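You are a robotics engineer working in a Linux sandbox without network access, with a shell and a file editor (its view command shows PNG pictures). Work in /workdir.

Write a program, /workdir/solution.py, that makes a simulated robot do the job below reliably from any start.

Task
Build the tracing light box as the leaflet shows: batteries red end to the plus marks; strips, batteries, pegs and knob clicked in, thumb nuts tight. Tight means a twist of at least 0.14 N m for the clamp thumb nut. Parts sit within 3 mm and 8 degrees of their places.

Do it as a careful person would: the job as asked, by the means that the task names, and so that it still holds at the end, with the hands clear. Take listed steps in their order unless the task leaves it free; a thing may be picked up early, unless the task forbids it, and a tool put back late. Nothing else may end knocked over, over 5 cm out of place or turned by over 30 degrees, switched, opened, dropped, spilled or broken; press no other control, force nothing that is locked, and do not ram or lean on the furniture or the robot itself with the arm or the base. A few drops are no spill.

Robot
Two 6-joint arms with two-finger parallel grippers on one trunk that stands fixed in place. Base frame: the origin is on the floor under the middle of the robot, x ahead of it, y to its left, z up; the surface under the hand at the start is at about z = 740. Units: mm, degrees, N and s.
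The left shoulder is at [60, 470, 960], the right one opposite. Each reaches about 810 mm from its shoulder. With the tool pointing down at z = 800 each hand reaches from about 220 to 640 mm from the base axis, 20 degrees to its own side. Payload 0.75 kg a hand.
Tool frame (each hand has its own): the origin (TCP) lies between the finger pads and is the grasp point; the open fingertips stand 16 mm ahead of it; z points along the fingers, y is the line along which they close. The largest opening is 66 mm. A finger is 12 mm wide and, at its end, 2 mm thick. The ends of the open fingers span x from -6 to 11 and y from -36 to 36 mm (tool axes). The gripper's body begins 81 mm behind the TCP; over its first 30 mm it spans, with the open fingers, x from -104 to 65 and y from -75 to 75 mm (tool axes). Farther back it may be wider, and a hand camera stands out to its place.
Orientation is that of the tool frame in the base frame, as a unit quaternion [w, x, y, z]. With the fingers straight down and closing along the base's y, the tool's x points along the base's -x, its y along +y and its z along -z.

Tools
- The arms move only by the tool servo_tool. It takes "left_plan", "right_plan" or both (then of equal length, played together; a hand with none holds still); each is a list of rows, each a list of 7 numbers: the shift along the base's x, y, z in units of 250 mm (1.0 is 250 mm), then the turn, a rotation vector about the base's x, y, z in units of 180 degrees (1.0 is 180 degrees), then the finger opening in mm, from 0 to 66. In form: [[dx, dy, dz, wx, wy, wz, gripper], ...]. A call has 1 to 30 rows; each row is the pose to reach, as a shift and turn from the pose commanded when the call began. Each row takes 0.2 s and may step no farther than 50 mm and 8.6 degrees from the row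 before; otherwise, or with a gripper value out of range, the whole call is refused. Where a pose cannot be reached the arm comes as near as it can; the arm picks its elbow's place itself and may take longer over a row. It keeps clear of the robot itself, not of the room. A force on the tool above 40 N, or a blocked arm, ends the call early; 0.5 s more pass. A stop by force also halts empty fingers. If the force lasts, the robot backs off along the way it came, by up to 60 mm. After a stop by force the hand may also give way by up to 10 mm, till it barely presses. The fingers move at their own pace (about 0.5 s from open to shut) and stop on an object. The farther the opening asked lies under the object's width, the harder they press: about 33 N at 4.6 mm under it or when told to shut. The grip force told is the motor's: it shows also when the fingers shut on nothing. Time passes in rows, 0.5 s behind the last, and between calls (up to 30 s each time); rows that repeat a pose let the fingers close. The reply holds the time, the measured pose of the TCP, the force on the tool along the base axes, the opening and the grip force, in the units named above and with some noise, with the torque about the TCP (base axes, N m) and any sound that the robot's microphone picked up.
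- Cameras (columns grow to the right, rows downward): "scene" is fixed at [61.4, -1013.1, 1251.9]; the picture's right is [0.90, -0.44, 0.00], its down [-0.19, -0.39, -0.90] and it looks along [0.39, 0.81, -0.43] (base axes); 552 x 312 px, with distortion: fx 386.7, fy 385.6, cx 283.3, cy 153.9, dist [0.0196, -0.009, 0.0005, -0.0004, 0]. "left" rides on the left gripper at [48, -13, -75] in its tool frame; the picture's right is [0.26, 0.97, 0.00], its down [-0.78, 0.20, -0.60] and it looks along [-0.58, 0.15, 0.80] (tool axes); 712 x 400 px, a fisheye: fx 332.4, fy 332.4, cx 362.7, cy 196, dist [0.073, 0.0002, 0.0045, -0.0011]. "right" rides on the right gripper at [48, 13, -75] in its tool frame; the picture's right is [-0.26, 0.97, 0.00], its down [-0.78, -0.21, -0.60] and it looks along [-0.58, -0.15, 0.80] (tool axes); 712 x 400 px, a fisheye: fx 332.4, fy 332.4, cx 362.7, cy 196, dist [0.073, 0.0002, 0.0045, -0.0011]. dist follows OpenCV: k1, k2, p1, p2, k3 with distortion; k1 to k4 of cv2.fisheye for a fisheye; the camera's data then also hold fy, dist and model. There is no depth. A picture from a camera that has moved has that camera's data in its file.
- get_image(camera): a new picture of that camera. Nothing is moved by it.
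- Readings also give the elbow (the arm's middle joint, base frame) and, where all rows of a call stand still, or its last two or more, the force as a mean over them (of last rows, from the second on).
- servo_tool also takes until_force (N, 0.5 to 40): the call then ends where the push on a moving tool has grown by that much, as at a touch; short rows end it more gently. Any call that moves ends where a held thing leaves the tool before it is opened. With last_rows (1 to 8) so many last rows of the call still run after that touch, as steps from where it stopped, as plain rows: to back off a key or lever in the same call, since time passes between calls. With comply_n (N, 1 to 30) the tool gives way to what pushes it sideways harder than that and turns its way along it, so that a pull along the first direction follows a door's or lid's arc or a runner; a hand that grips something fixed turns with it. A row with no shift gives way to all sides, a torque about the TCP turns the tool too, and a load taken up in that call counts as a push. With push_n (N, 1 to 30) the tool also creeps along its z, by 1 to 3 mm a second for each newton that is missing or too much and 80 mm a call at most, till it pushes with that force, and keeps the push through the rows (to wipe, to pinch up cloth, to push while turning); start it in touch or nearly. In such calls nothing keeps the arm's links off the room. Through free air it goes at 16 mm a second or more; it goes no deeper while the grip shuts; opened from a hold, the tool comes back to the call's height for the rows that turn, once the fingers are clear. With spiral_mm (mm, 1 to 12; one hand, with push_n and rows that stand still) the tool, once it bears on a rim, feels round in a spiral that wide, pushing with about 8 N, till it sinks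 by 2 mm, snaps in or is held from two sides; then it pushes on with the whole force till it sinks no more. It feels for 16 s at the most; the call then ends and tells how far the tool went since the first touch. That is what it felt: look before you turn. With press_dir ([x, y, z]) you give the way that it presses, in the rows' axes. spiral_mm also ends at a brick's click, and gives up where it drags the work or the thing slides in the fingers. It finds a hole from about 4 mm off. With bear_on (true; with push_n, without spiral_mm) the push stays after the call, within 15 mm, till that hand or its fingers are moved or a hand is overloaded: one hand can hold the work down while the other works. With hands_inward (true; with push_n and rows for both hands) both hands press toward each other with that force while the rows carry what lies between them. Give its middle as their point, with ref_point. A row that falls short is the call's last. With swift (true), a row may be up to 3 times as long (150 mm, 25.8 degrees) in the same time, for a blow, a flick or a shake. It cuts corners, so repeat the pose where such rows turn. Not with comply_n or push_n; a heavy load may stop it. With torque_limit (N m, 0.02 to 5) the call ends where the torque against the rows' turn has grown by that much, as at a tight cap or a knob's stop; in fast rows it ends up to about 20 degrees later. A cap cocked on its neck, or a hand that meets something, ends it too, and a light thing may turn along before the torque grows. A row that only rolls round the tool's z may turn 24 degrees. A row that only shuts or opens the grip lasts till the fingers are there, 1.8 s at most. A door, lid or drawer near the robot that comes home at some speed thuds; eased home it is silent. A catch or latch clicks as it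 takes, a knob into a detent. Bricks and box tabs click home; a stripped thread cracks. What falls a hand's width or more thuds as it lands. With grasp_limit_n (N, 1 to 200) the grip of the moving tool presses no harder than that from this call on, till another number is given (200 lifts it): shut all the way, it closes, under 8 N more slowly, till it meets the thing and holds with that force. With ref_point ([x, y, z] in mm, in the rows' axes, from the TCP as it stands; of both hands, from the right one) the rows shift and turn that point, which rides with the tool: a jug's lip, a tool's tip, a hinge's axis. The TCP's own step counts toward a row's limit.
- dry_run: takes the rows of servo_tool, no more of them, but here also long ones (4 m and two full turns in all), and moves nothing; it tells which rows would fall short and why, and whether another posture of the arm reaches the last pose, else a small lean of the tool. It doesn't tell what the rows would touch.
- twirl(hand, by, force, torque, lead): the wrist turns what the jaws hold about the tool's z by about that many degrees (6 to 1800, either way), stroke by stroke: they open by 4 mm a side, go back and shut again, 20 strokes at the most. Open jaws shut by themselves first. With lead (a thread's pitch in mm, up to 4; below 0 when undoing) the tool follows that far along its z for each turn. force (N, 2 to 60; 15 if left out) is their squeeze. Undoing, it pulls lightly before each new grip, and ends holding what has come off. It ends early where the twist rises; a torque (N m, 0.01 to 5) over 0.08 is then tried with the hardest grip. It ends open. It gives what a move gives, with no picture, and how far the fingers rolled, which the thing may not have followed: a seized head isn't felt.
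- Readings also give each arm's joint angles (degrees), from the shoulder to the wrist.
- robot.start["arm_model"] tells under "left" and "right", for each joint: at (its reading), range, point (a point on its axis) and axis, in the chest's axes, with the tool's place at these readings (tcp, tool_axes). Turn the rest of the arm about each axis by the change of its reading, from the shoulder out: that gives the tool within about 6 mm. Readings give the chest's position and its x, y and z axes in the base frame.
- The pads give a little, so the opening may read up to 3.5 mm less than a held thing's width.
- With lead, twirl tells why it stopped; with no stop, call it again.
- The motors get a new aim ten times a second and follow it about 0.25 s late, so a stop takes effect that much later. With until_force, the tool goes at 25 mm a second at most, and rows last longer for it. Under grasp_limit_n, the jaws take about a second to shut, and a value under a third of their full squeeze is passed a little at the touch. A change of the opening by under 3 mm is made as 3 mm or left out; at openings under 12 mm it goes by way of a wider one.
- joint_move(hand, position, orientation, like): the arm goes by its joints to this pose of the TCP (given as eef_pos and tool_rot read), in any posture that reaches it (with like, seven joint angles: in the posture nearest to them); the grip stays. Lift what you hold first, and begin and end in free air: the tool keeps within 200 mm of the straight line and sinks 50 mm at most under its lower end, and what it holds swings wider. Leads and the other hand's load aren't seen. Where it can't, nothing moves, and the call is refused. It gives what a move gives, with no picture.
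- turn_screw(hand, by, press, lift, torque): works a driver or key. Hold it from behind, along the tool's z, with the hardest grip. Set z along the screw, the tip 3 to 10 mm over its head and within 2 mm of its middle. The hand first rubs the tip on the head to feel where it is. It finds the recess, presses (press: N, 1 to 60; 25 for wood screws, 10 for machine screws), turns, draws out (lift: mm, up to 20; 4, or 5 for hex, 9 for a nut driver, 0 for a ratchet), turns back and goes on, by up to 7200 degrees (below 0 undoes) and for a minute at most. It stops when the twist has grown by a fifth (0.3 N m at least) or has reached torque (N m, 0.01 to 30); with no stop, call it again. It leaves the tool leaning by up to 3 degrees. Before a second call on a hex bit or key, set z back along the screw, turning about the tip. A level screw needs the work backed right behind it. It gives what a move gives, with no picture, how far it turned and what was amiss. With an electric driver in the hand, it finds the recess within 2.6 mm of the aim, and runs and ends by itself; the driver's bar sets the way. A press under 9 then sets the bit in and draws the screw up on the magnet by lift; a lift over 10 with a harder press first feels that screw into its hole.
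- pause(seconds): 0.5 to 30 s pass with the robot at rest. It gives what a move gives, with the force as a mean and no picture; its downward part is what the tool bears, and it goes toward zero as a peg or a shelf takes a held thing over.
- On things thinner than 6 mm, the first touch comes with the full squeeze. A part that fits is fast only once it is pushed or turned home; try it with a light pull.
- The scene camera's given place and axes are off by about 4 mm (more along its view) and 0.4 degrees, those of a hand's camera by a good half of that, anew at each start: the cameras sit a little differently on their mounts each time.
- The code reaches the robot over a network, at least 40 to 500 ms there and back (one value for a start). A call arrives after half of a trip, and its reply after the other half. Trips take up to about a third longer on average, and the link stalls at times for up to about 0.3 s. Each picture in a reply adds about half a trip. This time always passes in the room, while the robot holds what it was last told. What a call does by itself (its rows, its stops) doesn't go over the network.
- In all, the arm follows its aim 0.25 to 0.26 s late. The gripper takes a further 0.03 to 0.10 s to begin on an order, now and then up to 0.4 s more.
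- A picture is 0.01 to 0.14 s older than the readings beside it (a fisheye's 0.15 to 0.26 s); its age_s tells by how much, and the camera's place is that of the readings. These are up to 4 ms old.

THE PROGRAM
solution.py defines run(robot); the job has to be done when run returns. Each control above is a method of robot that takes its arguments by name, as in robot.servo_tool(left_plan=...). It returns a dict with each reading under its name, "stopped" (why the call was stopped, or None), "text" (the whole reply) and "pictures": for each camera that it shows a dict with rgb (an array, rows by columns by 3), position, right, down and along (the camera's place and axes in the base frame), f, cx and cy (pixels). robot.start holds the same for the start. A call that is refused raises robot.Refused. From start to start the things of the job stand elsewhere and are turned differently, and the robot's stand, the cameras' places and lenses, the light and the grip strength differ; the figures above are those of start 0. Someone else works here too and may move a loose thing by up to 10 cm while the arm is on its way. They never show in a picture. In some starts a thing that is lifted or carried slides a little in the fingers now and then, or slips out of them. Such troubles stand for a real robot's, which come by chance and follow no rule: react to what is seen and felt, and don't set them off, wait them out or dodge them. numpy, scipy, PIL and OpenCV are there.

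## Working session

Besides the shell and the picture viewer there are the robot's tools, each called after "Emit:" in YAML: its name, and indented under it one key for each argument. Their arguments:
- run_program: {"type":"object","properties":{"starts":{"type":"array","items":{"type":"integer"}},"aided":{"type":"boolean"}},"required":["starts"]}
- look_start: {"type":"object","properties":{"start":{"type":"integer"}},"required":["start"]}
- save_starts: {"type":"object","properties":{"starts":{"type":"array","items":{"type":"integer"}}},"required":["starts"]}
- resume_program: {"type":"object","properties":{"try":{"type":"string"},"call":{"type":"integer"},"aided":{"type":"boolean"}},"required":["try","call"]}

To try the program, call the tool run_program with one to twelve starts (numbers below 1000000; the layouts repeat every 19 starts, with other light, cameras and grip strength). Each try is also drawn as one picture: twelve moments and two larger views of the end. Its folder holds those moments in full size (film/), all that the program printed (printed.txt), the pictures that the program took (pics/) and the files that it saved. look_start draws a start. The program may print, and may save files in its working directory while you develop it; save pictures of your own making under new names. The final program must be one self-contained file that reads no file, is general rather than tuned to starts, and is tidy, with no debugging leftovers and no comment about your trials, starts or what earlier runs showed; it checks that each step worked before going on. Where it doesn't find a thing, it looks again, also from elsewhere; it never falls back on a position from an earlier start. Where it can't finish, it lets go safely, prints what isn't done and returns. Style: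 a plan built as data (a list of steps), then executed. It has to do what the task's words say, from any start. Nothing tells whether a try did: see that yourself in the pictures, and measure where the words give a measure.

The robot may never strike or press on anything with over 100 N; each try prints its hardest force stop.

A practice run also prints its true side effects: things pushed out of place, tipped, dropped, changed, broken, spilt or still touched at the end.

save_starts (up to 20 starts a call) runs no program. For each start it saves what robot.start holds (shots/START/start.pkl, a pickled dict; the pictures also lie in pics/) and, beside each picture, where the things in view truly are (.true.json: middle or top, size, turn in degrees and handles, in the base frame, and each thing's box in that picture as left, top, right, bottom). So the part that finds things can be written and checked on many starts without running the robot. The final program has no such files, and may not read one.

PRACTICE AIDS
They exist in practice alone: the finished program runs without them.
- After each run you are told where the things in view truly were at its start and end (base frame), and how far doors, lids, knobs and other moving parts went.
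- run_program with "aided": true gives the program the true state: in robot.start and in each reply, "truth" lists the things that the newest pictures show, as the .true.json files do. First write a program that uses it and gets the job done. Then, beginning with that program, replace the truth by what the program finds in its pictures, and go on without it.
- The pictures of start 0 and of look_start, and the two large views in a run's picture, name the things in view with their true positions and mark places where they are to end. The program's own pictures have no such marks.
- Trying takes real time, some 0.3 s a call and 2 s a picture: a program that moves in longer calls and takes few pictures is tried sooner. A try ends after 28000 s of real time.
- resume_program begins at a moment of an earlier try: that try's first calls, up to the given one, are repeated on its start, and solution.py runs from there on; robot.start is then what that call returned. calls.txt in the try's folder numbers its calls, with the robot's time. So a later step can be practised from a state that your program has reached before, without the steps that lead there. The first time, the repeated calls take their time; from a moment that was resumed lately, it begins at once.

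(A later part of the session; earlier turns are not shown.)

```bash
cd /workdir && cat src/m_seat.py src/n_nuts.py src/p_plan.py
```

```text
# ----------------------------------------------------------------------------------------------
# Building parts in
# ----------------------------------------------------------------------------------------------

@dataclass
class Seat:
    """Heights of a part above its place."""
    entry: float      # where it first meets its guides
    guided: float     # where they surely hold it
    rest: float       # where it stays until it is pressed home
    clicks: bool = False


SEATS = {"battery": Seat(14.6, 6.5, 3.4, True), "strip": Seat(8.3, 4.0, 1.2, True), "panel": Seat(17.9, 9.0, 0),
         "scale bar": Seat(13.9, 7.0, 0), "peg bar": Seat(13.9, 7.0, 0), "nut": Seat(6.0, 8.0, 4.0),
         "round peg": Seat(6.7, 4.5, 2.5, True), "flat peg": Seat(6.7, 4.5, 2.5, True), "knob": Seat(10.0, 6.0, 1.2, True)}
DEPTH_ERRORS = (3.3, -3.3, 6.0, -6.0)    # tried along the line of sight where a part seems well placed, yet does not sink


def astray(kind, T, place):
    """How far a part is beside its place, how far its highest point is above where it belongs, and its turn."""
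    step = gap(place, nearest_twin(kind, T, place))
    if kind.round:
        step[3:] -= place[:3, 2] * (step[3:] @ place[:3, 2])
    offsets = np.cross(np.radians(step[3:]), kind.shape.skin @ place[:3, :3].T)
    turn = norm(step[3:]) if kind.shape.size < 20 else np.degrees(np.linalg.norm(offsets, axis=1).max() / kind.shape.size)
    return norm(step[:2]), step[2] + offsets[:, 2].max(), turn


def in_guides(thing, T, place, slack=0.5):
    beside, above, turn = astray(thing.kind, T, place)
    return (beside < (1.6 if thing.name == "nut" else 2.5) and above < SEATS[thing.name].guided + slack
            and turn < (10 if thing.shape.size < 20 else 6.5))


class Fitter(Hands):

    def feel_in(self, arm, place):
        """Lowers the held part into its guides; where it meets them, it is rocked under a light push."""
        thing, seat, tool = arm.held, SEATS[arm.held.name], place @ inv(arm.hold)
        if hand_room(Scene(self.surroundings(thing)), shifted(tool, seat.rest * Z), arm.opening, 4) < -3:
            raise Trouble(f"the {thing.name} has slid too far in the fingers")
        if norm(arm.miss(tool)[:2]) > 5:
            arm.glide(shifted(tool, (seat.entry + 12) * Z), 6)
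        arm.glide(shifted(tool, (seat.entry + 2.5) * Z), 6)
        before, height = np.inf, seat.entry + 2
        while before - height > 2.8 and height > seat.rest + 1.2:
            arm.glide(shifted(tool, max(height - 5, seat.rest - 2.5) * Z), 3)
            before, height = height, -arm.miss(tool)[2]
            trace("feel", arm, tool, 0)
        correction, forces = np.zeros(3), list(np.array([1, 1.3, 1.6]) * np.clip(50 / thing.shape.size, 1.5, 3.0))
        while forces and not (arm.clicked or height < seat.rest + 1.2 and thing.name != "nut"):
            arm.rock(shifted(tool, height * Z + correction), 3.0, 24, forces[0], place[:3, 3])
            correction, before, height = correction + 0.7 * arm.miss(tool) * (1, 1, 0), height, -arm.miss(tool)[2]
            trace("feel", arm, tool, forces[0])
            if before - height < 1.5:
                forces = forces[1:] if height > min(seat.guided - 1.2, seat.entry - 0.3) else []

    def push(self, arm, tool, point, forces, radius, lowest):
        """Presses down harder and harder until a click is heard, or the hand is that far above the tool pose."""
        for force in forces:
            height = -arm.miss(tool)[2]
            if arm.clicked or height < lowest or not arm.rock(shifted(tool, height * Z), radius, 12, force, point):
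                break
            trace("push", arm, tool, force)
        self.calibration.board_moved(0.5, 0.1)

    def insert(self, move):
        """Brings the held part into its guides, and pushes it home as far as the grip allows."""
        arm, aim = move.arm, move.end
        thing, seat = arm.held, SEATS[arm.held.name]
        self.reach_for(arm, shifted(aim, (seat.entry + 7 + thing.shape.size / 12) * Z) @ inv(arm.hold))
        sight_line = (aim - arm.tool @ self.calibration.mount(arm.side))[:3, 3]
        other_aims = (shifted(move.end, by * unit(sight_line) * (1, 1, 0)) for by in itertools.cycle(DEPTH_ERRORS))
        for _ in range(5):
            if arm.opening < move.width - 5:
                raise Trouble(f"the {thing.name} has turned over in the fingers")
            self.refit_held(arm)
            arm.clicked = False
            self.feel_in(arm, aim)
            self.calibration.board_moved(0.3, 0.05)
            felt = self.refit_held(arm)
            if seat.clicks and in_guides(thing, felt, aim, 3.2):
                self.push(arm, aim @ inv(arm.hold), aim[:3, 3], (8, 13, 19), 1.2, -0.8)
                if not (arm.clicked or in_guides(thing, felt, aim)):
                    felt = self.refit_held(arm)
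            thing.clicked = seat.clicks and arm.clicked
            if thing.clicked or in_guides(thing, felt, aim) or in_guides(thing, felt, move.end):
                return
            trace("astray", astray(thing.kind, felt, aim))
            if in_guides(thing, felt, aim, np.inf):
                aim = next(other_aims)
            self.lift(arm, max(seat.entry + 7 - gap(aim, felt)[2], 5), 5)
        raise Trouble(f"the {thing.name} does not go into its place")

    def sits(self, thing, place, pictures):
        """Whether the pictures show a part in its guides."""
        views = [(picture, [(BOARD, HERE)] + self.bodies(thing)) for picture in pictures]
        rest, lean = 0 if thing.clicked else SEATS[thing.name].rest, min(60 / thing.shape.size, 3)
        home = fit_body(views, thing.shape, shifted(place, rest * Z), lying_spread(1.2, 2, lean, lean), (14, 6, 3), None, 40)
        other = fit_body(views, thing.shape, thing.pose, lying_spread(1.2, 2, 4, 4), (14, 6, 3), None, 40)
        fit = other if other.match > home.match + 0.05 else home
        thing.pose, thing.worth = fit.pose, worth_of(thing.kind, fit, views)
        trace("inspect", thing, pictures[-1], astray(thing.kind, fit.pose, place), fit.match)
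        return thing.worth > 0.6 and in_guides(thing, fit.pose, place)

    def inspect(self, thing, place, arm):
        """Makes sure that a part that has been let go sits in its guides; in doubt it looks from other sides too."""
        pictures = []
        for side_view in [None] + SIDE_VIEWS[:2]:
            joints = self.viewpoint(arm, place[:3, 3], 130 + thing.shape.size / 2, *side_view) if side_view else None
            if joints is not None:
                self.travel(arm, joints, OPEN)
            pictures.append(self.look(arm))
            thing.clicked |= SEATS[thing.name].clicks and arm.clicked
            if self.sits(thing, place, pictures) or thing.clicked:
                return
        raise Trouble(f"the {thing.name} does not sit in its place")

    def press_home(self, thing, place):
        """Presses on a part with the shut fingers until it clicks."""
        point = np.r_[place[:2, 3], apply(place, thing.shape.skin)[:, 2].max() + SEATS[thing.name].rest]
        arm, tool = best_tool(self.arms.values(), finger_tools(point), 0, self.surroundings(thing), 14 * Z)
        self.make_way(arm)
        self.reach_for(arm, shifted(tool, 14 * Z), 0)
        self.look(arm)
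        arm.clicked = False
        for _ in range(4):
            arm.glide(shifted(tool, 5 * Z), 5)
            arm.glide(shifted(tool, -1.5 * Z), 3)
            if norm(arm.miss(tool)[:2]) < 1.4:
                break
        self.push(arm, tool, point, (9, 15, 21, 27, 33), 1.5, -SEATS[thing.name].rest - 2.5)
        self.let_go(arm, 0)
        self.inspect(thing, place, arm)

    def set_in(self, thing, place):
        """Brings a part to its place."""
        if not (thing.clicked or in_guides(thing, thing.pose, place) and thing.balks % 2 == 0):
            move = self.fetch(thing, place)
            self.insert(move)
            self.let_go(move.arm, move.jaws[1])
            self.inspect(thing, place, move.arm)

    def click_in(self, thing, place):
        self.set_in(thing, place)
        for _ in range(3):
            if not thing.clicked:
                self.press_home(thing, place)
        if not thing.clicked:
            thing.balks += 1
            raise Trouble(f"the {thing.name} does not click in")
# ----------------------------------------------------------------------------------------------
# Turning the thumb nuts, and sliding the board
# ----------------------------------------------------------------------------------------------

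PITCH, NUT_JAWS, TIGHT = 1.0, 33.0, 0.2
HANDY_DISTANCE = 465.0


def nut_tool(centre, tilt, azimuth):
    """The tool pose that has the fingertips on the knurled rim of an upright nut."""
    axes = rot(Z, azimuth) @ rot(Y, -tilt) @ DOWN
    return pose(centre + (4.8 * np.sin(np.radians(abs(tilt))) - 2.0) * Z - axes @ TIP, axes)


def widest_stroke(arms, centre, others):
    """The arm, the tool's tilt and the first and last azimuth of the longest clockwise turn about a nut."""
    scene, best = Scene(others), (0, None)
    for arm, tilt in itertools.product(arms, np.arange(0, 51, 5)):
        azimuths = np.arange(-240, 241, 6)
        tools = np.array([nut_tool(centre, tilt, azimuth) for azimuth in azimuths])
        joints, leeway = arm.leeway(tools)
        fine = (leeway > 9) & (np.abs(np.diff(joints, axis=0, prepend=joints[:1])).max(1) < 20)
        if fine.sum() * 6 - tilt > best[0]:
            fine[fine] = [hand_room(scene, tool, NUT_JAWS, 3) > LEAST_ROOM for tool in tools[fine]]
            runs, count = ndimage.label(fine)
            for run in (azimuths[runs == k + 1] for k in range(count)):
                cut = max(np.ptp(run) - 240, 0) / 2
                best = max(best, (np.ptp(run) - 2 * cut - tilt, (arm, tilt, run[-1] - cut, run[0] + cut)), key=lambda entry: entry[0])
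    if best[1] is None:
        raise Trouble("there is no room to turn the nut")
    return best[1]


class Builder(Fitter):

    def start_thread(self, arm, centre):
        """Gives the held nut its first turn, bearing down on it lightly."""
        tool, scene, path = shifted(arm.tool, -2.5 * Z), Scene(self.surroundings(arm.held)), []
        for turn in np.arange(0, -181, -7):
            joints = arm.solve(swung(tool, centre, turn), 2)
            above = arm.solve(shifted(swung(tool, centre, turn), 18 * Z), 2)
            if joints is None or above is None or hand_room(scene, swung(arm.tool, centre, turn), NUT_JAWS, 3) < -1:
                break
            path.append(joints)
        trace("first turn", 7 * len(path))
        if path:
            arm.follow(path)

    def stroke(self, arm, centre, tilt, first, last):
        """Grips the nut, turns it, opens and goes back; tells whether it was too tight for that."""
        count = int((first - last) / 16) + 2
        shares = np.r_[0, (eased(count) + np.arange(1, count + 1) / count) / 2]
        path = arm.leeway(np.array([nut_tool(centre, tilt, first + (last - first) * u) for u in shares]))[0]
        there, back = arm.leading(path[1:], path[0])[0], arm.leading(path[-2::-1], path[-1])[0]
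        jaws = [0] * (count + 2) + [NUT_JAWS] * (count + 2)
        if arm.send([arm.command] + there + [there[-1]] * 2 + back + [back[-1]], jaws, swift=True, torque_limit=TIGHT):
            return False
        too_tight = arm.resisted
        arm.set_jaws(NUT_JAWS)
        arm.follow(path[np.abs(path - arm.joints).sum(1).argmin()::-1].repeat(2, axis=0))
        return too_tight

    def nut_height(self, arm, thing, place):
        """How far above its place the arm's camera sees a nut."""
        self.calibration.board_moved(0.7, 0.15)
        picture = self.look(arm)
        views = [(picture, [(BOARD, HERE)] + self.bodies(thing))]
        fit = fit_body(views, thing.shape, shifted(place, (thing.pose - place)[2, 3] * Z), lying_spread(0.3, 2, 0.5, 0.1), (14, 6, 3))
        thing.pose, thing.worth = fit.pose, worth_of(thing.kind, fit, views)
        trace("nut", thing, picture, fit.match)
        if thing.worth < 0.5:
            raise Trouble("the nut has come off its stud")
        return fit.pose[2, 3] - place[2, 3]

    def tighten(self, thing, place):
        """Turns a nut down its stud until it sits on the bar and resists."""
        centre, height = place[:3, 3], gap(place, thing.pose)[2]
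        arm, tilt, first, last = widest_stroke(self.arms.values(), centre + 0.5 * Z, self.surroundings(thing))
        trace("strokes", arm.side, tilt, first, last)
        self.make_way(arm)
        self.reach_for(arm, shifted(nut_tool(centre + height * Z, tilt, first), 18 * Z), NUT_JAWS)
        height = entered = self.nut_height(arm, thing, place)
        arm.glide(nut_tool(centre + height * Z, tilt, first), 6)
        turn, resisted, seated = (first - last) / 360, 0, 0.0
        for count in itertools.count(1):
            held_back = self.stroke(arm, centre + max(height, 0.3) * Z, tilt, first, last)
            height = max(height - PITCH * turn, 0)
            thing.pose = shifted(place, height * Z)
            if held_back or count % 3 == 0 or 0 < height < 1:
                height = self.nut_height(arm, thing, place)
            trace("stroke", arm, held_back)
            if height < 1.0:
                resisted, seated = resisted + held_back, seated + turn
            if resisted == 2 or seated > 4:
                return self.let_go(arm, NUT_JAWS)
            if count * turn > 13 or count * turn > 3 and height > max(entered - 1, 4):
                thing.balks += height > 4
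                raise Trouble("the nut does not go down its stud")

    def screw_on(self, thing, place):
        beside, above, _ = astray(thing.kind, thing.pose, place)
        thing.clicked &= beside < 5
        if not thing.clicked and (not in_guides(thing, thing.pose, place) or thing.balks % 2 and above > 4):
            move = self.fetch(thing, place)
            self.insert(move)
            self.start_thread(move.arm, place[:3, 3])
            self.let_go(move.arm, move.jaws[1])
            self.inspect(thing, place, move.arm)
        self.tighten(thing, place)

    def slide_board(self, distance):
        """Slides the board by its rack until the box stands this far ahead of the robot."""
        before = self.calibration.base_pose()
        shift = before[:3, 0] * (distance - inv(before)[0, 3]) * (1, 1, 0)
        ys, turns = np.arange(-66, 67, 6), [rot(Z, yaw) @ rot(Y, tilt) @ DOWN for yaw in (90, -90) for tilt in np.arange(-40, 41, 5)]
        tools = np.array([pose((RACK_X, y, 1.6 + 4.8 * abs(axes[2, 0])) - axes @ TIP, axes) for y in ys for axes in turns])
        arm, tool = best_tool(self.arms.values(), tools, 32, self.surroundings(), shift, np.repeat(np.abs(ys + 40) / 25, len(turns)))
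        self.make_way(arm)
        self.reach_for(arm, shifted(tool, 22 * Z), 32)
        if not self.look(arm).registered:
            raise Trouble("the rack cannot be made out")
        arm.glide(tool, 6)
        arm.set_jaws(0)
        start, end, force = arm.tool, shifted(tool, shift), 14.0
        for _ in range(24):
            left = arm.miss(end) * (1, 1, 0)
            if left @ unit(shift) < 8 or not 15 < arm.opening < 23:
                break
            way = unit(left + 20 * unit(shift))
            aim = shifted(end, 10 * way - left)
            joints = arm.leeway(aim)[0]
            arm.send([arm.leading([joints], arm.joints)[0][0] + arm.bend(joints, force * way + 6 * Z, apply(aim, TIP))] * 4)
            force = np.clip(force + 0.5 * (6 - (left - arm.miss(end)) @ way), 4, 30)
            trace("slide", arm, end, force)
        arm.relax()
        self.calibration.state[36:38] -= (apply(arm.tool, TIP) - apply(start, TIP))[:2]
        self.calibration.board_moved(7, 2)
        self.let_go(arm, 32)
        for point in ((-110, -90, 0), (-60, 40, 0)):
            joints = self.viewpoint(arm, np.array(point, float), 230)
            if joints is not None:
                self.travel(arm, joints)
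                self.look(arm)
        left_behind = self.calibration.base_pose() @ inv(before)
        self.leaflet = left_behind @ self.leaflet
        for thing in list(self.things):
            levels = level(apply(thing.pose, thing.shape.skin))
            if levels.max() < 0 and thing.pose[0, 3] > MAT_X[0]:
                thing.pose = left_behind @ thing.pose
            elif levels.min() < 0 and thing.shape.size < 60 and not (thing.pose[0, 3] < RACK_X and level(thing.pose[:3, 3]) == 0):
                self.things.remove(thing)
        trace("board", inv(self.calibration.base_pose())[:3, 3], heading(inv(self.calibration.base_pose())[:, 0]))
        if abs(inv(self.calibration.base_pose())[0, 3] - distance) > 18:
            raise Trouble("the board has not slid far enough")

    def complete_stock(self, pictures):
        for round_trip in (SURVEY, SECOND_SURVEY):
            self.things = [thing for thing in self.things if thing.worth > SURE]
            if self.missing():
                pictures = pictures + self.survey(round_trip)
                self.take_stock(pictures)
        trace("stock", self)

    def get_bearings(self):
        for arm in self.arms.values():
            arm.anchor()
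        pictures = self.find_board() + self.survey(SURVEY)
        self.home = inv(self.calibration.base_pose())[0, 3]
        leaflet = find_leaflet(pictures)
        self.leaflet = self.leaflet if leaflet is None else leaflet
        self.take_stock(pictures)
        trace("stock", self)

    def draw_board_near(self):
        for thing in list(self.things):
            if thing.pose[0, 3] < MAT_X[0] - 3 and MAT_Y[0] - 30 < thing.pose[1, 3] < MAT_Y[1] + 30 and thing.worth > 0.9:
                self.move_aside(thing)
        self.slide_board(HANDY_DISTANCE)
        self.complete_stock([])

    def push_board_back(self):
        self.slide_board(self.home)

    def clear_hands(self):
        for arm in self.arms.values():
            self.park(arm)
# ----------------------------------------------------------------------------------------------
# The plan
# ----------------------------------------------------------------------------------------------

@dataclass
class Step:
    title: str
    action: callable
    part: str = None
    place: np.ndarray = None


PLAN = [
    Step("find the box and the parts", Builder.get_bearings),
    Step("draw the board within easy reach", Builder.draw_board_near),
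    *[Step(f"click in battery {k + 1}", Builder.click_in, "battery", pose((x, HOLDERS_Y, 20.4), ROLLED))
      for k, x in enumerate(HOLDERS_X[::-1])],
    *[Step(f"click in LED strip {k + 1}", Builder.click_in, "strip", pose((0, y, 16.6))) for k, y in enumerate((0, 29, -29, 58, -58))],
    Step("lay on the diffuser panel", Builder.set_in, "panel", pose((0, 0, 31.6))),
    Step("put the scale bar on the near studs", Builder.set_in, "scale bar", pose((-70, 0, 37.5))),
    Step("put the peg bar on the far studs", Builder.set_in, "peg bar", pose((70, 0, 37.5))),
    *[Step(f"screw on thumb nut {k + 1}", Builder.screw_on, "nut", pose((x, y, 47.6))) for k, (x, y) in enumerate(STUDS)],
    Step("click in the round peg", Builder.click_in, "round peg", pose((70, 0, 47.3))),
    *[Step(f"click in flat peg {k + 1}", Builder.click_in, "flat peg", pose((70, y, 47.3))) for k, y in enumerate((40, -40))],
    Step("click on the knob", Builder.click_in, "knob", pose((SHAFT_X, HOLDERS_Y, 24))),
    Step("push the board back", Builder.push_board_back),
    Step("take the hands away", Builder.clear_hands),
]
TRIES = 7


def carry_out(builder, step):
    """Does one step, beginning anew after a trouble; gives the last trouble if it could not be done."""
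    trouble = builder.begun = None
    for arm in builder.arms.values():
        arm.shunned = {}
    for _ in range(TRIES):
        try:
            if trouble:
                builder.recover(builder.begun)
            if step.part is None:
                step.action(builder)
                return None
            thing, builder.last_move = builder.choose(step.part, step.place), None
            step.action(builder, thing, step.place)
            thing.pose, thing.built_in = step.place, True
            builder.renew_landmark()
            return None
        except (Trouble, builder.robot.Refused) as error:
            trace("TROUBLE", error)
            trouble = error
            if builder.last_move:
                shun(builder.last_move.arm, step.part, builder.last_move.grip)
    return trouble


def run(robot):
    builder = Builder(robot)
    for k, step in enumerate(PLAN):
        trouble = carry_out(builder, step)
        if trouble:
            for last in PLAN[-2:]:
                carry_out(builder, last)
            print(f"Stopped, as {trouble}. Not done: " + "; ".join(left.title for left in PLAN[k:-2] or [step]))
            return
    print("The light box is built.")
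```

```bash
cd /workdir && cat src/f_rig.py src/g_arm.py src/a_base.py
```

```text
# ----------------------------------------------------------------------------------------------
# What is known of the robot's errors and of its place at the board
# ----------------------------------------------------------------------------------------------

class Calibration:
    """A Kalman filter. For each arm: joint offsets, joint play and camera mount; then the base's pose."""

    OFFSET = np.array([1.0, 1.0, 1.0, 2.2, 2.2, 2.2])
    PLAY = np.array([0.08, 0.05, 0.05, 0.15, 0.12, 0.15])
    MOUNT = np.array([2.0, 2.0, 2.0, 0.2, 0.2, 0.2])
    BASE = np.array([15.0, 15.0, 5.0, 0.05, 0.05, 3.0])
    FIRST = dict(left=0, right=18)

    def __init__(self):
        self.base = pose((0, 0, -749))
        self.state = np.zeros(42)
        self.spread = np.diag(np.r_[np.tile(np.r_[self.OFFSET, self.PLAY, self.MOUNT], 2), self.BASE] ** 2)

    def offsets(self, side, state=None):
        own = (self.state if state is None else state)[self.FIRST[side]:]
        return own[:6] + own[6:12]

    def mount(self, side, state=None):
        return moved(camera_mount(side), (self.state if state is None else state)[self.FIRST[side] + 12:][:6])

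    def base_pose(self, state=None):
        return moved(HERE, (self.state if state is None else state)[36:]) @ self.base

    def tool(self, side, joints, told, state=None):
        """The tool's pose at the board, from its joint angles and its pose as told."""
        bent = links(side, joints + self.offsets(side, state))[0] @ inv(links(side, joints)[0])
        return self.base_pose(state) @ bent @ told

    def camera(self, side, joints, told, state=None):
        return self.tool(side, joints, told, state) @ self.mount(side, state)

    def board_slopes(self, side, joints, told):
        """How the board seems to step in a picture for a change of each entry of the state."""
        here = self.camera(side, joints, told)
        slopes = np.zeros((6, 42))
        for k in np.r_[self.FIRST[side]:self.FIRST[side] + 18, 36:42]:
            there = self.camera(side, joints, told, self.state + 1e-3 * np.eye(42)[k])
            slopes[:, k] = gap(HERE, here @ inv(there)) / 1e-3
        return slopes

    def learn(self, slopes, step, information):
        """Takes in a step that was fitted with this filter's own spread as its prior."""
        gain = self.spread @ slopes.T
        prior = slopes @ gain
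        self.state = self.state + gain @ np.linalg.solve(prior, step)
        self.spread = self.spread - gain @ np.linalg.solve(np.eye(6) + information @ prior, information) @ gain.T
        self.spread = (self.spread + self.spread.T) / 2

    def arm_moved(self, side, change):
        """The play in the joints is the less known the farther they have turned."""
        own = self.FIRST[side] + 6 + np.arange(6)
        kept = np.ones(42)
        kept[own] = np.exp(-(np.abs(change) + 0.2 * np.abs(change).max()) / 8)
        self.state *= kept
        self.spread *= np.outer(kept, kept)
        self.spread[own, own] += self.PLAY ** 2 * (1 - kept[own] ** 2)

    def forget_board(self):
        """From now on the board is known only as well as its mat gives it."""
        self.state[36:], self.spread[36:], self.spread[:, 36:] = 0, 0, 0
        self.spread[36:, 36:] = np.diag(self.BASE ** 2)

    def board_moved(self, by, degrees):
        self.spread[36:, 36:] += np.diag(np.array([by, by, 0, 0, 0, degrees]) ** 2)


def is_mat(rgb):
    r, g, b = np.moveaxis(rgb, -1, 0)
    return (g > 1.1 * r + 3) & (g > 1.02 * b) & (g > 45)


def rough_board(pictures):
    """The board's pose in the pictures' frame to a few centimetres, from where they show the green mat."""
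    cell, size = 6, 260
    votes, seen = np.zeros((size, size), np.float32), np.zeros((size, size), np.float32)
    centre = np.mean([p.pose[:2, 3] for p in pictures], 0)
    ground = np.dstack([*np.meshgrid(*[(np.arange(size) - size / 2) * cell] * 2), np.zeros((size, size))])
    ground[..., :2] += centre
    for picture in pictures:
        pixels = picture.project(ground)
        shown = picture.shows(pixels) & (np.linalg.norm(ground - picture.pose[:3, 3], axis=2) < 2.5 * picture.pose[2, 3])
        votes += shown * np.where(is_mat(picture.colours(pixels)), 1.0, -0.6)
        seen += shown
    best = (0.0, None)
    for yaw in range(-24, 25, 3):
        x, y, _ = np.moveaxis((ground - np.r_[centre, 0])[50:-50, 50:-50] @ rot(Z, yaw), -1, 0)
        mat = (x > MAT_X[0]) & (x < MAT_X[1]) & (y > MAT_Y[0]) & (y < MAT_Y[1])
        template = (mat & ~((np.abs(x) < 85) & (y > -180) & (y < 95))).astype(np.float32)
        _, score, _, at = cv2.minMaxLoc(cv2.matchTemplate(votes / np.maximum(seen, 1), template, cv2.TM_CCORR))
        if score > best[0]:
            best = score, pose(np.r_[centre + (np.array(at) - 50) * cell, 0], rot(Z, yaw))
    return best[1] if best[0] > 300 else None


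def finger_step(picture, mount, opening, spread):
    """The step of the camera's mount that lays the fingers' edges on those in the picture, with its information."""
    along = [np.linspace(0.04, 0.85, 22), np.linspace(0.2, 0.8, 8), np.linspace(0.04, 0.85, 22)]
    points = np.vstack([a + (b - a) * u[:, None] for (a, b), u in zip(FINGER_EDGES, along)])
    runs = np.repeat(unit(FINGER_EDGES[:, 1] - FINGER_EDGES[:, 0]), [len(u) for u in along], axis=0)
    ahead, inner = (np.vstack(both_fingers(p, opening)) for p in (points + 0.3 * runs, np.tile((3, 3, 3), (len(points), 1))))
    points = np.vstack(both_fingers(points, opening))
    step, information = np.zeros(6), np.zeros((6, 6))
    for reach in (18, 9, 4, 2):
        def pixels_at(where, change):
            return picture.pixel(apply(inv(moved(mount, step + change)), where))
        pixels = pixels_at(points, 0)
        normal = unit(pixels_at(ahead, 0) - pixels)[:, ::-1] * (1, -1)
        normal *= np.sign(((pixels - pixels_at(inner, 0)) * normal).sum(1))[:, None]
        steps = np.arange(-reach - 2, reach + 2.1, 0.25)
        grey = picture.colours(pixels[:, None] + steps[:, None] * normal[:, None]).mean(2).clip(1) + 60
        rise = np.log(grey[:, 8:] / grey[:, :-8]) * (grey[:, :-8] < 190)
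        near = np.exp(-0.5 * ((np.arange(rise.shape[1]) - rise.argmax(1)[:, None]) / 5) ** 2)
        share = near * np.maximum(grey[:, 8:] - grey[:, :-8], 0) ** 2
        offset = (share * steps[4:-4]).sum(1) / (share.sum(1) + 1e-9)
        slopes = np.column_stack([((pixels_at(points, 0.01 * e) - pixels) * normal).sum(1) / 0.01 for e in np.eye(6)])
        change, information, like = settle(slopes, offset[:, None], 1.0 * (rise.max(1) > 0.2)[:, None], np.linalg.inv(spread),
                                           -step, np.zeros((1, 6)), np.geomspace(reach / 1.5, 0.8, 6))
        step = step + change
    return (step, information) if like.mean() > 0.55 else None
# ----------------------------------------------------------------------------------------------
# Moving a soft arm
# ----------------------------------------------------------------------------------------------

STIFFNESS = np.array([3700.0, 3900.0, 3600.0, 1000.0, 1000.0, 1000.0])   # N mm for a degree
ROW_UNITS = np.array([250, 250, 250, 180, 180, 180])
REACH, LEAST_PITCH, OPEN, EMPTY = 603.0, 6.0, 66.0, 2.0


def give(side, joints):
    """By how many degrees each joint sags under the arm's weight, and how far friction holds it back."""
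    tool, elbow, wrist, axes = links(side, joints)
    hand = wrist + 100 * tool[:3, 2]

    def torque(joint, pivot, at):
        return axes[joint] @ np.cross(at - pivot, -Z)
    sag = np.array([0, 0.00245 * torque(1, shoulder(side), hand), 0.0019 * torque(2, elbow, hand),
                    0.005 * torque(3, wrist, hand), 0.005 * torque(4, wrist, hand), 0])
    return sag, np.array([0.31, 0.12, 0.26, 0.15, 0.12, 0.15]) + np.array([0, 0.5, 0.25, 0.2, 0.2, 0]) * np.abs(sag)


def eased(count):
    u = np.arange(1, count + 1) / count
    return u * u * (3 - 2 * u)


class Arm:
    """One arm. Poses are those of the tool at the board; joint angles are as the arm reads them."""

    def __init__(self, robot, calibration, side):
        self.robot, self.calibration, self.side = robot, calibration, side
        self.joints, self.command, self.anchored, self.held, self.hold = None, None, False, None, None
        self.shunned = {}    # for a kind of part, the added cost of grips that have failed
        self.clicked = self.resisted = False
        self.cast = np.ones(3)
        self.take(robot.start)
        self.jaws = min(OPEN, round(self.opening))

    def take(self, reply):
        def read(name):
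            return reply[f"{self.side}_{name}"]
        joints = np.delete(np.array(read("joint angles"), float), 2)
        if self.joints is not None:
            self.calibration.arm_moved(self.side, joints - self.joints)
        self.joints, self.opening, self.reply = joints, read("opening"), reply
        self.told = pose(read("eef_pos"), Rotation.from_quat(np.roll(read("tool_rot"), -1)).as_matrix())
        self.wrench = np.r_[read("contact_force"), read("ft_torque")]
        self.listen(reply)

    def listen(self, reply):
        sounds = " ".join(line for line in reply["text"].splitlines() if "heard" in line)
        self.clicked |= "snap" in sounds or "click" in sounds

    @property
    def tool(self):
        return self.calibration.tool(self.side, self.joints, self.told)

    def tool_at(self, joints):
        return self.calibration.base_pose() @ links(self.side, joints + self.calibration.offsets(self.side))[0]

    def leeway(self, tools):
        """For tool poses: the joint angles, and the mm or degrees that they leave to the nearest limit."""
        offsets = self.calibration.offsets(self.side)
        joints, stretch = postures(self.side, inv(self.calibration.base_pose()) @ tools)
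        joints = joints - offsets
        spare = np.minimum(joints - JOINT_LOW, JOINT_HIGH - joints).min(-1)
        return joints, np.minimum(np.minimum(spare, joints[..., 4] - LEAST_PITCH), np.minimum(REACH - stretch, 1.5 * (joints[..., 2] - 20)))

    def solve(self, tool, spare=4.0):
        """The joint angles for a tool pose, or None where the arm cannot take it."""
        joints, leeway = self.leeway(tool)
        return joints if leeway > spare else None

    def exact_joints(self):
        """The joint angles, more finely than they are read."""
        slopes = jacobian(self.side, self.joints)[:3, :3]
        miss = self.told[:3, 3] - links(self.side, self.joints)[0][:3, 3]
        return self.joints + np.r_[np.linalg.solve(slopes.T @ slopes + 4 * np.eye(3), slopes.T @ miss), 0, 0, 0]

    def bend(self, joints, force, at=None):
        """How far the motors' aim must lie beyond these angles for the tool to press with a force at a point."""
        torque = np.cross(np.zeros(3) if at is None else at - self.tool_at(joints)[:3, 3], force)
        to_base = self.calibration.base_pose()[:3, :3]
        return np.r_[np.degrees(np.asarray(force, float) @ to_base), torque @ to_base] @ jacobian(self.side, joints) / STIFFNESS

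    def aim(self, joints, way=0):
        """What the motors must be told for the arm to come to these angles, each joint moving its way."""
        sag, band = give(self.side, joints)
        return joints - sag + way * band

    def anchor(self):
        """Gives the motors a known aim at which the arm stays where it is."""
        self.command = self.aim(self.exact_joints())
        tool = links(self.side, self.command)[0]
        try:
            self.take(self.robot.joint_move(hand=self.side, position=tool[:3, 3].tolist(),
                                            orientation=np.roll(Rotation.from_matrix(tool[:3, :3]).as_quat(), 1).tolist(),
                                            like=np.insert(self.command, 2, 0).tolist()))
            self.anchored = True
        except self.robot.Refused:
            self.anchored = False

    def send(self, aims, jaws=None, **options):
        """Plays aims for the motors, a row each or more; tells whether they all ran."""
        jaws = np.broadcast_to(self.jaws if jaws is None else jaws, len(aims))
        rows, last = [], self.command
        for aim, width in zip(aims, jaws):
            step = gap(links(self.side, last)[0], links(self.side, aim)[0])
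            count = int(max(norm(step[:3]) / 44, norm(step[3:]) / 7.8) / (3 if options.get("swift") else 1)) + 1
            rows += [(last + (aim - last) * (k + 1) / count, float(width)) for k in range(count)]
            last = aim
        for first in range(0, len(rows), 30):
            part, start = rows[first:first + 30], links(self.side, self.command)[0]
            plan = [(gap(start, links(self.side, aim)[0]) / ROW_UNITS).tolist() + [width] for aim, width in part]
            self.take(self.robot.servo_tool(**{self.side + "_plan": plan}, **options))
            self.command, self.jaws = part[-1]
            self.resisted = "torque grew" in self.reply["text"]
            halted = self.reply["stopped"] or "out of reach" in self.reply["text"]
            if halted:
                self.anchor()
            if self.held and self.jaws == 0 and self.opening < EMPTY:
                raise Trouble(f"the {self.held.name} slipped out of the fingers")
            if halted:
                return False
        return True

    def leading(self, path, start):
        """The aims that take the arm along a path of joint angles, and the way in which each joint arrives."""
        aims, last, way = [], start, np.zeros(6)
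        for joints in path:
            moving = np.abs(joints - last) > 0.025
            way, last = np.where(moving, np.sign(joints - last), way), np.where(moving, joints, last)
            aims.append(self.aim(joints, way))
        return aims, way

    def follow(self, path, jaws=None, **options):
        """Goes along a path of joint angles and comes to rest at its end; tells whether nothing stopped it."""
        aims, way = self.leading(path, self.exact_joints())
        return self.send(aims + [aims[-1]] * 2 + [self.aim(path[-1], 0.3 * way)], jaws, **options)

    def sweep(self, corners, speed=30.0):
        """Joint angles along straight lines in joint space, about speed mm a row, easing in and out."""
        corners = np.array([self.exact_joints(), *corners])
        lengths = [max(norm(jacobian(self.side, (a + b) / 2)[:3] @ (b - a)), 4 * np.abs(b - a).max(), 1e-6)
                   for a, b in zip(corners, corners[1:])]
        marks = np.r_[0, np.cumsum(lengths)]
        at = eased(int(marks[-1] / speed) + 2) * marks[-1]
        return np.column_stack([np.interp(at, marks, column) for column in corners.T])

    def line(self, start, end, count):
        """Joint angles along a straight line of the tool; None where that leaves the arm's reach."""
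        path = [self.solve(moved(start, gap(start, end) * u), -3.5) for u in eased(count)]
        return None if any(joints is None for joints in path) else np.array(path)

    def glide(self, end, speed=8.0, jaws=None):
        """Moves the tool in a straight line, about speed mm a row."""
        step = gap(self.tool, end)
        path = self.line(self.tool, end, int(max(norm(step[:3]), 2.5 * norm(step[3:])) / speed) + 2)
        if path is None:
            raise Trouble("a place is out of reach")
        return self.follow(path, jaws)

    def miss(self, tool):
        """From the fingertips to where they are in this tool pose."""
        return apply(tool, TIP) - apply(self.tool, TIP)

    def relax(self):
        """Lets the arm stop pressing on whatever it touches."""
        self.send([self.aim(self.exact_joints())] * 2)

    def rock(self, tool, radius, rows, force=0.0, at=None):
        """Circles the tool about a pose, in circles that die down, and presses down with a force at a point."""
        k = np.arange(1, rows + 1)
        radii = radius * np.minimum(np.minimum(4 * k / rows, 1), 2.4 * (1 - k / rows))
        circles = radii[:, None] * np.c_[np.cos(0.9 * k), np.sin(0.9 * k), 0 * k]
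        path = self.leeway(np.array([shifted(tool, shift) for shift in circles]))[0]
        aims = self.leading(path, self.exact_joints())[0] + [self.aim(path[-1])] * 2
        return self.send(np.array(aims) + self.bend(path[-1], -force * Z, at=at))

    def set_jaws(self, width, **options):
        self.send([self.command] * 2, width, **options)
import itertools
from contextlib import suppress
from copy import copy
from dataclasses import dataclass, field, replace
from functools import cache

import cv2
import numpy as np
from scipy import ndimage
from scipy.spatial import ConvexHull
from scipy.spatial.transform import Rotation

# ----------------------------------------------------------------------------------------------
# Rigid motions (4 x 4 matrices; mm and degrees)
# ----------------------------------------------------------------------------------------------

X, Y, Z = np.eye(3)
COMPASS = np.array([(np.cos(a), np.sin(a), 0) for a in np.arange(8) * np.pi / 4])


class Trouble(Exception):
    """A step did not work out."""


def norm(v):
    return float(np.linalg.norm(v))


def ramp(value, zero, one):
    return np.clip((value - zero) / (one - zero), 0, 1)


def unit(v):
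    v = np.asarray(v, float)
    return v / np.maximum(np.linalg.norm(v, axis=-1, keepdims=True), 1e-12)


def rot(axis, degrees):
    return turn_matrix(unit(axis) * degrees)


def turn_matrix(vector):
    return cv2.Rodrigues(np.radians(np.asarray(vector, float)))[0]


def turn_vector(matrix):
    return np.degrees(Rotation.from_matrix(matrix[:3, :3]).as_rotvec())


def pose(place=(0, 0, 0), axes=np.eye(3)):
    T = np.eye(4)
    T[:3, :3], T[:3, 3] = axes, place
    return T


def inv(T):
    return pose(-T[:3, :3].T @ T[:3, 3], T[:3, :3].T)


def apply(T, points):
    return np.asarray(points, float) @ T[:3, :3].T + T[:3, 3]


def moved(T, step):
    """T shifted by step[:3] and turned about its own origin by step[3:], in the outer axes."""
    return pose(T[:3, 3] + step[:3], turn_matrix(step[3:]) @ T[:3, :3])


def shifted(T, shift):
    return pose(shift) @ T


def swung(T, centre, degrees):
    """T turned about the vertical through a point."""
    return pose(centre, rot(Z, degrees)) @ pose(-centre) @ T


def gap(A, B):
    """The step that takes A to B."""
    return np.r_[B[:3, 3] - A[:3, 3], turn_vector(B[:3, :3] @ A[:3, :3].T)]


def angle(a, b):
    return float(np.degrees(np.arccos(np.clip(unit(a) @ unit(b), -1, 1))))


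def heading(v):
    return float(np.degrees(np.arctan2(v[1], v[0])))


def frame(z, x):
    """Axes with the given z, and with x as near to the given one as can be."""
    z = unit(z)
    y = unit(np.cross(z, x))
    return np.column_stack([np.cross(y, z), y, z])
```

```bash
cd /workdir && ./lg 034_74 6 6 | head -40; sed -n 144,156p runs/034_start74/calls.txt | cut -c1-400; cat dev/trace.py
```

```text
299#143 ===== 6 click in LED strip 1
299#143 move strip [-202.9 -145.7 7.1] t1 w1.54 left c3.0 tilt6/5 w12 j25/25 tip[0.2 0. -2.5]
311#146 refit strip [-202.4 -145.9 7. ] t4 w1.61 p33 m0.67
316#148 miss [0.5 1.1 0.1]
322#151 > stopped in row 16 (left hand): the arm was blocked; the commanded pose is now the measured one
326#154 NOREG p34 0.10 n1187
326#154 held 0.40 [1.7 0. -0.8 0. 0.5 -0.3] p34 m0.10 o 10.6
339#157 feel 0 [-25.7 -41.1 21.3] F6 11.0
345#158 feel 2 [-26.3 -35. 23.7] F-2 11.0
351#159 feel 2 [-19. -20.7 23.7] F-3 11.0
353#160 > stopped in row 10 (left hand): the arm was blocked; the commanded pose is now the measured one
354#161 feel 2 [-14.2 -20.2 25.5] F-1 11.0
354#162 NOREG p35 0.05 n961
354#162 held 0.44 [0.2 -0.1 -0.1 -0. 0.7 -1.1] p35 m0.05 o 11.0
354#162 astray [24.4 27.2 4.8]
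356#164 NOREG p36 0.06 n982
356#164 held 0.44 [0. -0. -0.1 0.1 0.1 0. ] p36 m0.06 o 11.0
364#167 feel 0 [-10.1 -18.7 20.8] F12 11.0
370#168 feel 2 [-11.8 -18.2 22.1] F-2 11.0
376#169 feel 2 [-12.3 -17.7 24.9] F-3 11.0
382#170 feel 2 [-11.8 -17. 27.3] F-3 11.0
382#171 NOREG p37 0.07 n929
382#171 held 0.46 [0.1 -0. -0.1 -0.3 0.9 -0.6] p37 m0.07 o 11.0
382#171 astray [20.4 28.4 3.1]
384#173 NOREG p38 0.06 n967
384#173 held 0.45 [-0. 0. -0. -0.1 0. 0.6] p38 m0.06 o 11.0
393#176 feel 0 [-9. -18.3 20.8] F11 11.0
399#177 feel 2 [-10.9 -17.8 22.2] F-3 11.0
404#178 feel 2 [-11.5 -17.3 24.6] F-3 11.0
410#179 feel 2 [-11.4 -16.6 28.2] F-1 11.0
410#180 NOREG p39 0.06 n917
410#180 held 0.48 [0. -0. -0.2 -0.5 1.1 -0.3] p39 m0.06 o 11.0
410#180 astray [19.9 29.3 3.2]
413#182 NOREG p40 0.05 n949
413#182 held 0.44 [-0. 0. -0.1 0. 0.1 0.8] p40 m0.05 o 11.0
421#185 feel 0 [-8.4 -17.5 20.8] F12 11.0
427#186 feel 2 [-10.5 -17.1 22.4] F-2 11.0
433#187 feel 2 [-11.1 -16.6 24.3] F-3 11.0
439#188 feel 2 [-10.9 -16.5 24.8] F-4 11.0
439#189 NOREG p41 0.06 n900
144 305.3 s servo_tool
145 311.4 s servo_tool
146 311.4 s get_image
147 313.7 s servo_tool
148 315.5 s servo_tool
149 316.7 s servo_tool
150 318.8 s servo_tool
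151 322.5 s servo_tool
152 323.3 s joint_move
153 325.7 s servo_tool
154 325.8 s get_image
155 329.7 s servo_tool
156 333.3 s servo_tool
import pickle,os,glob,time as _time,traceback
np.set_printoptions(precision=1,suppress=True,linewidth=200)
PICS=[]; LOG=open('log.txt','w',buffering=1); STATE={}
def said(r): return ' '.join(l for l in r['text'].split('\n') if l and not l.startswith(('left_','right_','chest','time','truth','left joints allow','right joints allow','stops so far')))[:170]
class Rec:
    def __init__(s,robot,offset=0): s.r=robot; s.start=robot.start; s.Refused=robot.Refused; s.n=offset; s.t=robot.start['time']
    def __getattr__(s,n):
        f=getattr(s.r,n)
        def g(**k):
            try: r=f(**k)
            except s.Refused as e: log('REFUSED',n,str(e)[:150]); raise
            s.n+=1; s.t=r.get('time',s.t)
            if n!='get_image' and said(r) or 'heard' in r['text']: log('  >',said(r))
            return r
        return g
def log(*a): r=STATE['robot']; print(f'{r.t:.0f}#{r.n}',*a,file=LOG)
def lie(t): return f'{t.name} {t.pose[:3,3]} t{angle(t.pose[:3,2],Z):.0f} w{t.worth:.2f}'+' AMB'*t.ambiguous
def note(p,name,T,text): p.held=(name,T); p.note=text; return f'p{PICS.index(p) if p in PICS else -1} m{p.match:.2f}'
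def trace(what,*a):
    if what=='register':
        a[0].match=a[1].match
        if not a[0].registered: log('NOREG p%d %.2f n%d'%(PICS.index(a[0]) if a[0] in PICS else -1,a[1].match,a[1].count))
    elif what in('refit','relocate'): log(what,lie(a[0]),note(a[1],a[0].name,a[0].pose,f'{what} {a[0].worth:.2f}'),*a[2:])
    elif what=='held':
        arm,fit,p,slid=a; g=gap(arm.hold,inv(p.pose@inv(arm.calibration.mount(arm.side)))@fit.pose); log('held %.2f'%fit.match,g,'SLID'*slid,note(p,arm.held.name,fit.pose,'held %.2f'%fit.match),'o',arm.opening)
    elif what=='move':
        t,m=a; log('move',lie(t),None if m is None else f'{m.arm.side} c{m.cost:.1f} tilt{tilt_of(m.start@m.grip):.0f}/{tilt_of(m.end@m.grip):.0f} w{m.width} j{m.jaws[0]:.0f}/{m.jaws[1]:.0f} tip{apply(m.grip,TIP)}'+('' if m.lying is None else f' LAY{m.lying[:2,3]} t{angle(m.lying[:3,2],Z):.0f} lean{askew(t.kind,m.end):.0f} on{m.onward:.0f}'))
    elif what in('feel','push','slide','drag'): log(what,'%.0f'%a[2],-a[0].miss(a[1]),'F%.0f'%a[0].wrench[2*(what!='slide')],a[0].opening)
    elif what=='inspect': log(what,np.array(a[2]),'w%.2f f%.2f'%(a[0].worth,a[3]),note(a[1],a[0].name,a[0].pose,'insp %.2f'%a[0].worth))
    elif what=='nut': log(what,a[0].pose[:3,3],'w%.2f f%.2f'%(a[0].worth,a[2]),note(a[1],'nut',a[0].pose,'nut'))
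    elif what=='stroke':
        if a[1]: log('held back')
    elif what=='tipped':
        if any(a[0]): log(what,(-30,-15,15,30)[a[0].index(True)])
    elif what=='astray': log(what,np.array(a[0]))
    elif what=='stock': log(what,'missing',a[0].missing(),'weak',[lie(t) for t in a[0].things if t.worth<.95 and not t.built_in])
    else: log(what,*a)
def keep(b,k):
    pickle.dump(dict(cal=b.calibration.__dict__,things=[t.__dict__ for t in b.things],duds=[t.__dict__ for t in b.duds],leaflet=b.leaflet,home=b.home,n=b.robot.n,arms={s:dict(command=a.command,jaws=a.jaws,anchored=a.anchored) for s,a in b.arms.items()}),open(f'ck{k}.pkl','wb'))
def restore(b,f):
    d=pickle.load(open(f,'rb')); b.calibration.__dict__.update(d['cal']); b.things=[Thing(**t) for t in d['things']]; b.duds=[Thing(**t) for t in d['duds']]; b.leaflet=d['leaflet']; b.home=d['home']; b.robot.n=d['n']
    for s,a in b.arms.items(): a.__dict__.update(d['arms'][s])
    b.renew_landmark()
_look=Bench.photo
def _l(s,arm):
    p=_look(s,arm)
    for q in filter(None,PICS[-45:-30]): q.paints=None
    PICS.append(p); p.time=s.robot.t; p.call=s.robot.n; p.bodies=[(t.name,t.pose) for t in s.things]
    p.match=0
    return p
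Bench.photo=_l
def dump(b):
    os.makedirs('pk',exist_ok=True)
    for i,p in enumerate(PICS):
        if p is not None:
            d=dict(p.__dict__); d['image']=d['paints']=None; d['free']=cv2.imencode('.png',d['free'].astype(np.uint8))[1]; d['rgb']=None; pickle.dump(d,open(f'pk/{i}.pkl','wb')); PICS[i]=None
def run(robot):
    robot=STATE['robot']=Rec(robot); b=Builder(robot); first=0; out=[]
    if RESUME: first=RESUME[1]; restore(b,glob.glob(f'/workdir/runs/{RESUME[0]}/ck{first}.pkl')[0])
    try:
        for k,step in list(enumerate(PLAN))[first:]:
            if k not in STEPS: continue
            keep(b,k); log('=====',k,step.title); t0=robot.t; trouble=carry_out(b,step); dump(b)
            if trouble: print('FAILED',k,step.title,trouble); break
        else: print('done')
    except Exception: log(traceback.format_exc()); print('CRASH',traceback.format_exc()[-300:])
    finally: dump(b)
```

```bash
cd /workdir && cat dev/pv.py dev/off.py | head -80; ./py dev/pv.py f 034_74 33 34; ./lg 034_74 0 5 | grep -v "feel\|push\|held\|inspect\|refit\|miss" | cut -c1-200
```

```text
# pv.py mode RUN i... : mode f = full pictures with all bodies, c = close-ups
from off import *
from zoom import *
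import sys
mode=sys.argv[1]; ims=[]; todo=[]
for a in sys.argv[2:]:
    if '_' in a: name=a
    elif '-' in a: lo,hi=map(int,a.split('-')); todo+=[(name,i) for i in range(lo,hi+1)]
    else: todo.append((name,int(a)))
for name,i in todo:
    p=pic(name,i); n,T=getattr(p,'held',(None,None)); own=[(KINDS[n].shape,T)] if n else []
    if mode=='f':
        im=wire(p,own+[(KINDS[m].shape,U) for m,U in p.bodies if not n or m!=n or norm(U[:3,3]-T[:3,3])>25]+[(Shape(BOARD.solids[4:14]),HERE)],1); k=1 if len(todo)<5 else .72; im=cv2.resize(im,None,fx=k,fy=k,interpolation=cv2.INTER_AREA)
    elif n: im=zoom(p,T[:3,3],max(56,2.4*KINDS[n].shape.size),200 if len(todo)>12 else 260,ticks=False,bodies=own)
    else: continue
    cv2.putText(im,f'{name} p{i} {getattr(p,"note","")}',(3,im.shape[0]-6),0,.4,(0,255,255),1); ims.append(im)
tile(ims,min(len(ims),(2 if len(todo)<5 else 3) if mode=='f' else 8 if len(todo)>12 else 6))
from lib import *
from types import SimpleNamespace as NS
import glob,os
def trace(*a): pass
import lib; lib.trace=trace
def startbench(s):
    r=pickle.load(open(f'/workdir/shots/{s}/start.pkl','rb')); b=Builder(NS(start=r,get_image=lambda camera:r)); b.park=lambda *a:None; return b,b.find_board()
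def rundir(name): return glob.glob(f'/workdir/runs/{name.replace("_","*_start")}')[0]
def pic(name,i):
    D=rundir(name); d=pickle.load(open(f'{D}/pk/{i}.pkl','rb')); d['free']=cv2.imdecode(d['free'],0)>0
    d['rgb']=np.ascontiguousarray(cv2.imread(sorted((f for f in glob.glob(D+'/pics/*.png') if '/000_' not in f),key=lambda f:int(f.split('/')[-1].split('_')[0]))[i])[...,::-1]); return revive(d)
def bench(name,k,i=None):
    b,_=startbench(0); d=pickle.load(open(f'{rundir(name)}/ck{k}.pkl','rb')); b.calibration.__dict__.update(d['cal']); b.things=[Thing(**t) for t in d['things']]; b.leaflet=d['leaflet']
    if i is not None:
        p=pic(name,i); old=b.things; b.things=[Thing(n,T,1,any(t.built_in and t.name==n and np.allclose(t.pose,T) for t in old)) for n,T in p.bodies]
    b.renew_landmark(); return b
0#0 ===== 0 find the box and the parts
45#26 ===== 1 draw the board within easy reach
76#32 slide 12 [31.1 2.6 -0. ] F14 19.8
78#33 slide 13 [26. 6. 0.] F16 20.1
79#34 slide 13 [20.7 8.4 0.2] F15 20.1
81#35 slide 16 [20.7 8.3 0.2] F20 20.1
82#36 slide 15 [11.9 7.7 0.2] F14 20.1
84#37 slide 18 [11.8 7.5 0.3] F20 20.5
85#38 slide 21 [11.4 7.8 0.4] F21 20.5
86#39 slide 13 [-9.2 2.4 0.8] F9 20.1
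100#49 board [456.1 97.7 750.4] 0.6965258435461196
100#49 ===== 2 click in battery 1
100#49 move battery [-124.7 -349.8 6.4] t91 w1.24 right c2.6 tilt11/22 w14 j27/27 tip[0. 2.5 -0.4]
110#52 relocate battery [-117.5 -346.5 4.9] t91 w0.28 p15 m0.59 True
110#52 move battery [-117.5 -346. 4.1] t91 w1.37 right c3.1 tilt11/22 w14 j27/27 tip[0. 1. -0.2]
145#68 > heard: snap
152#74 ===== 3 click in battery 2
152#74 move battery [-50.4 -473.5 -3. ] t90 w1.21 right c1.7 tilt5/21 w14 j27/27 tip[0. 2.5 -0.2]
193#90 > heard: snap
200#96 ===== 4 click in battery 3
200#96 move battery [58.2 -296.9 6.4] t90 w1.31 right c1.7 tilt5/11 w14 j27/27 tip[0. 4. -0.3]
210#99 relocate battery [68.9 -296.7 6. ] t91 w-0.13 p24 m0.73 True
210#99 move battery [68.8 -296.7 6. ] t91 w1.34 right c2.0 tilt6/11 w14 j27/27 tip[0. 2.5 -0.2]
247#115 > heard: snap
257#121 ===== 5 click in battery 4
257#121 move battery [1.2 -464.3 -2.7] t90 w1.27 right c1.8 tilt0/10 w14 j27/27 tip[0. -4. 0.]
292#137 > heard: snap
```

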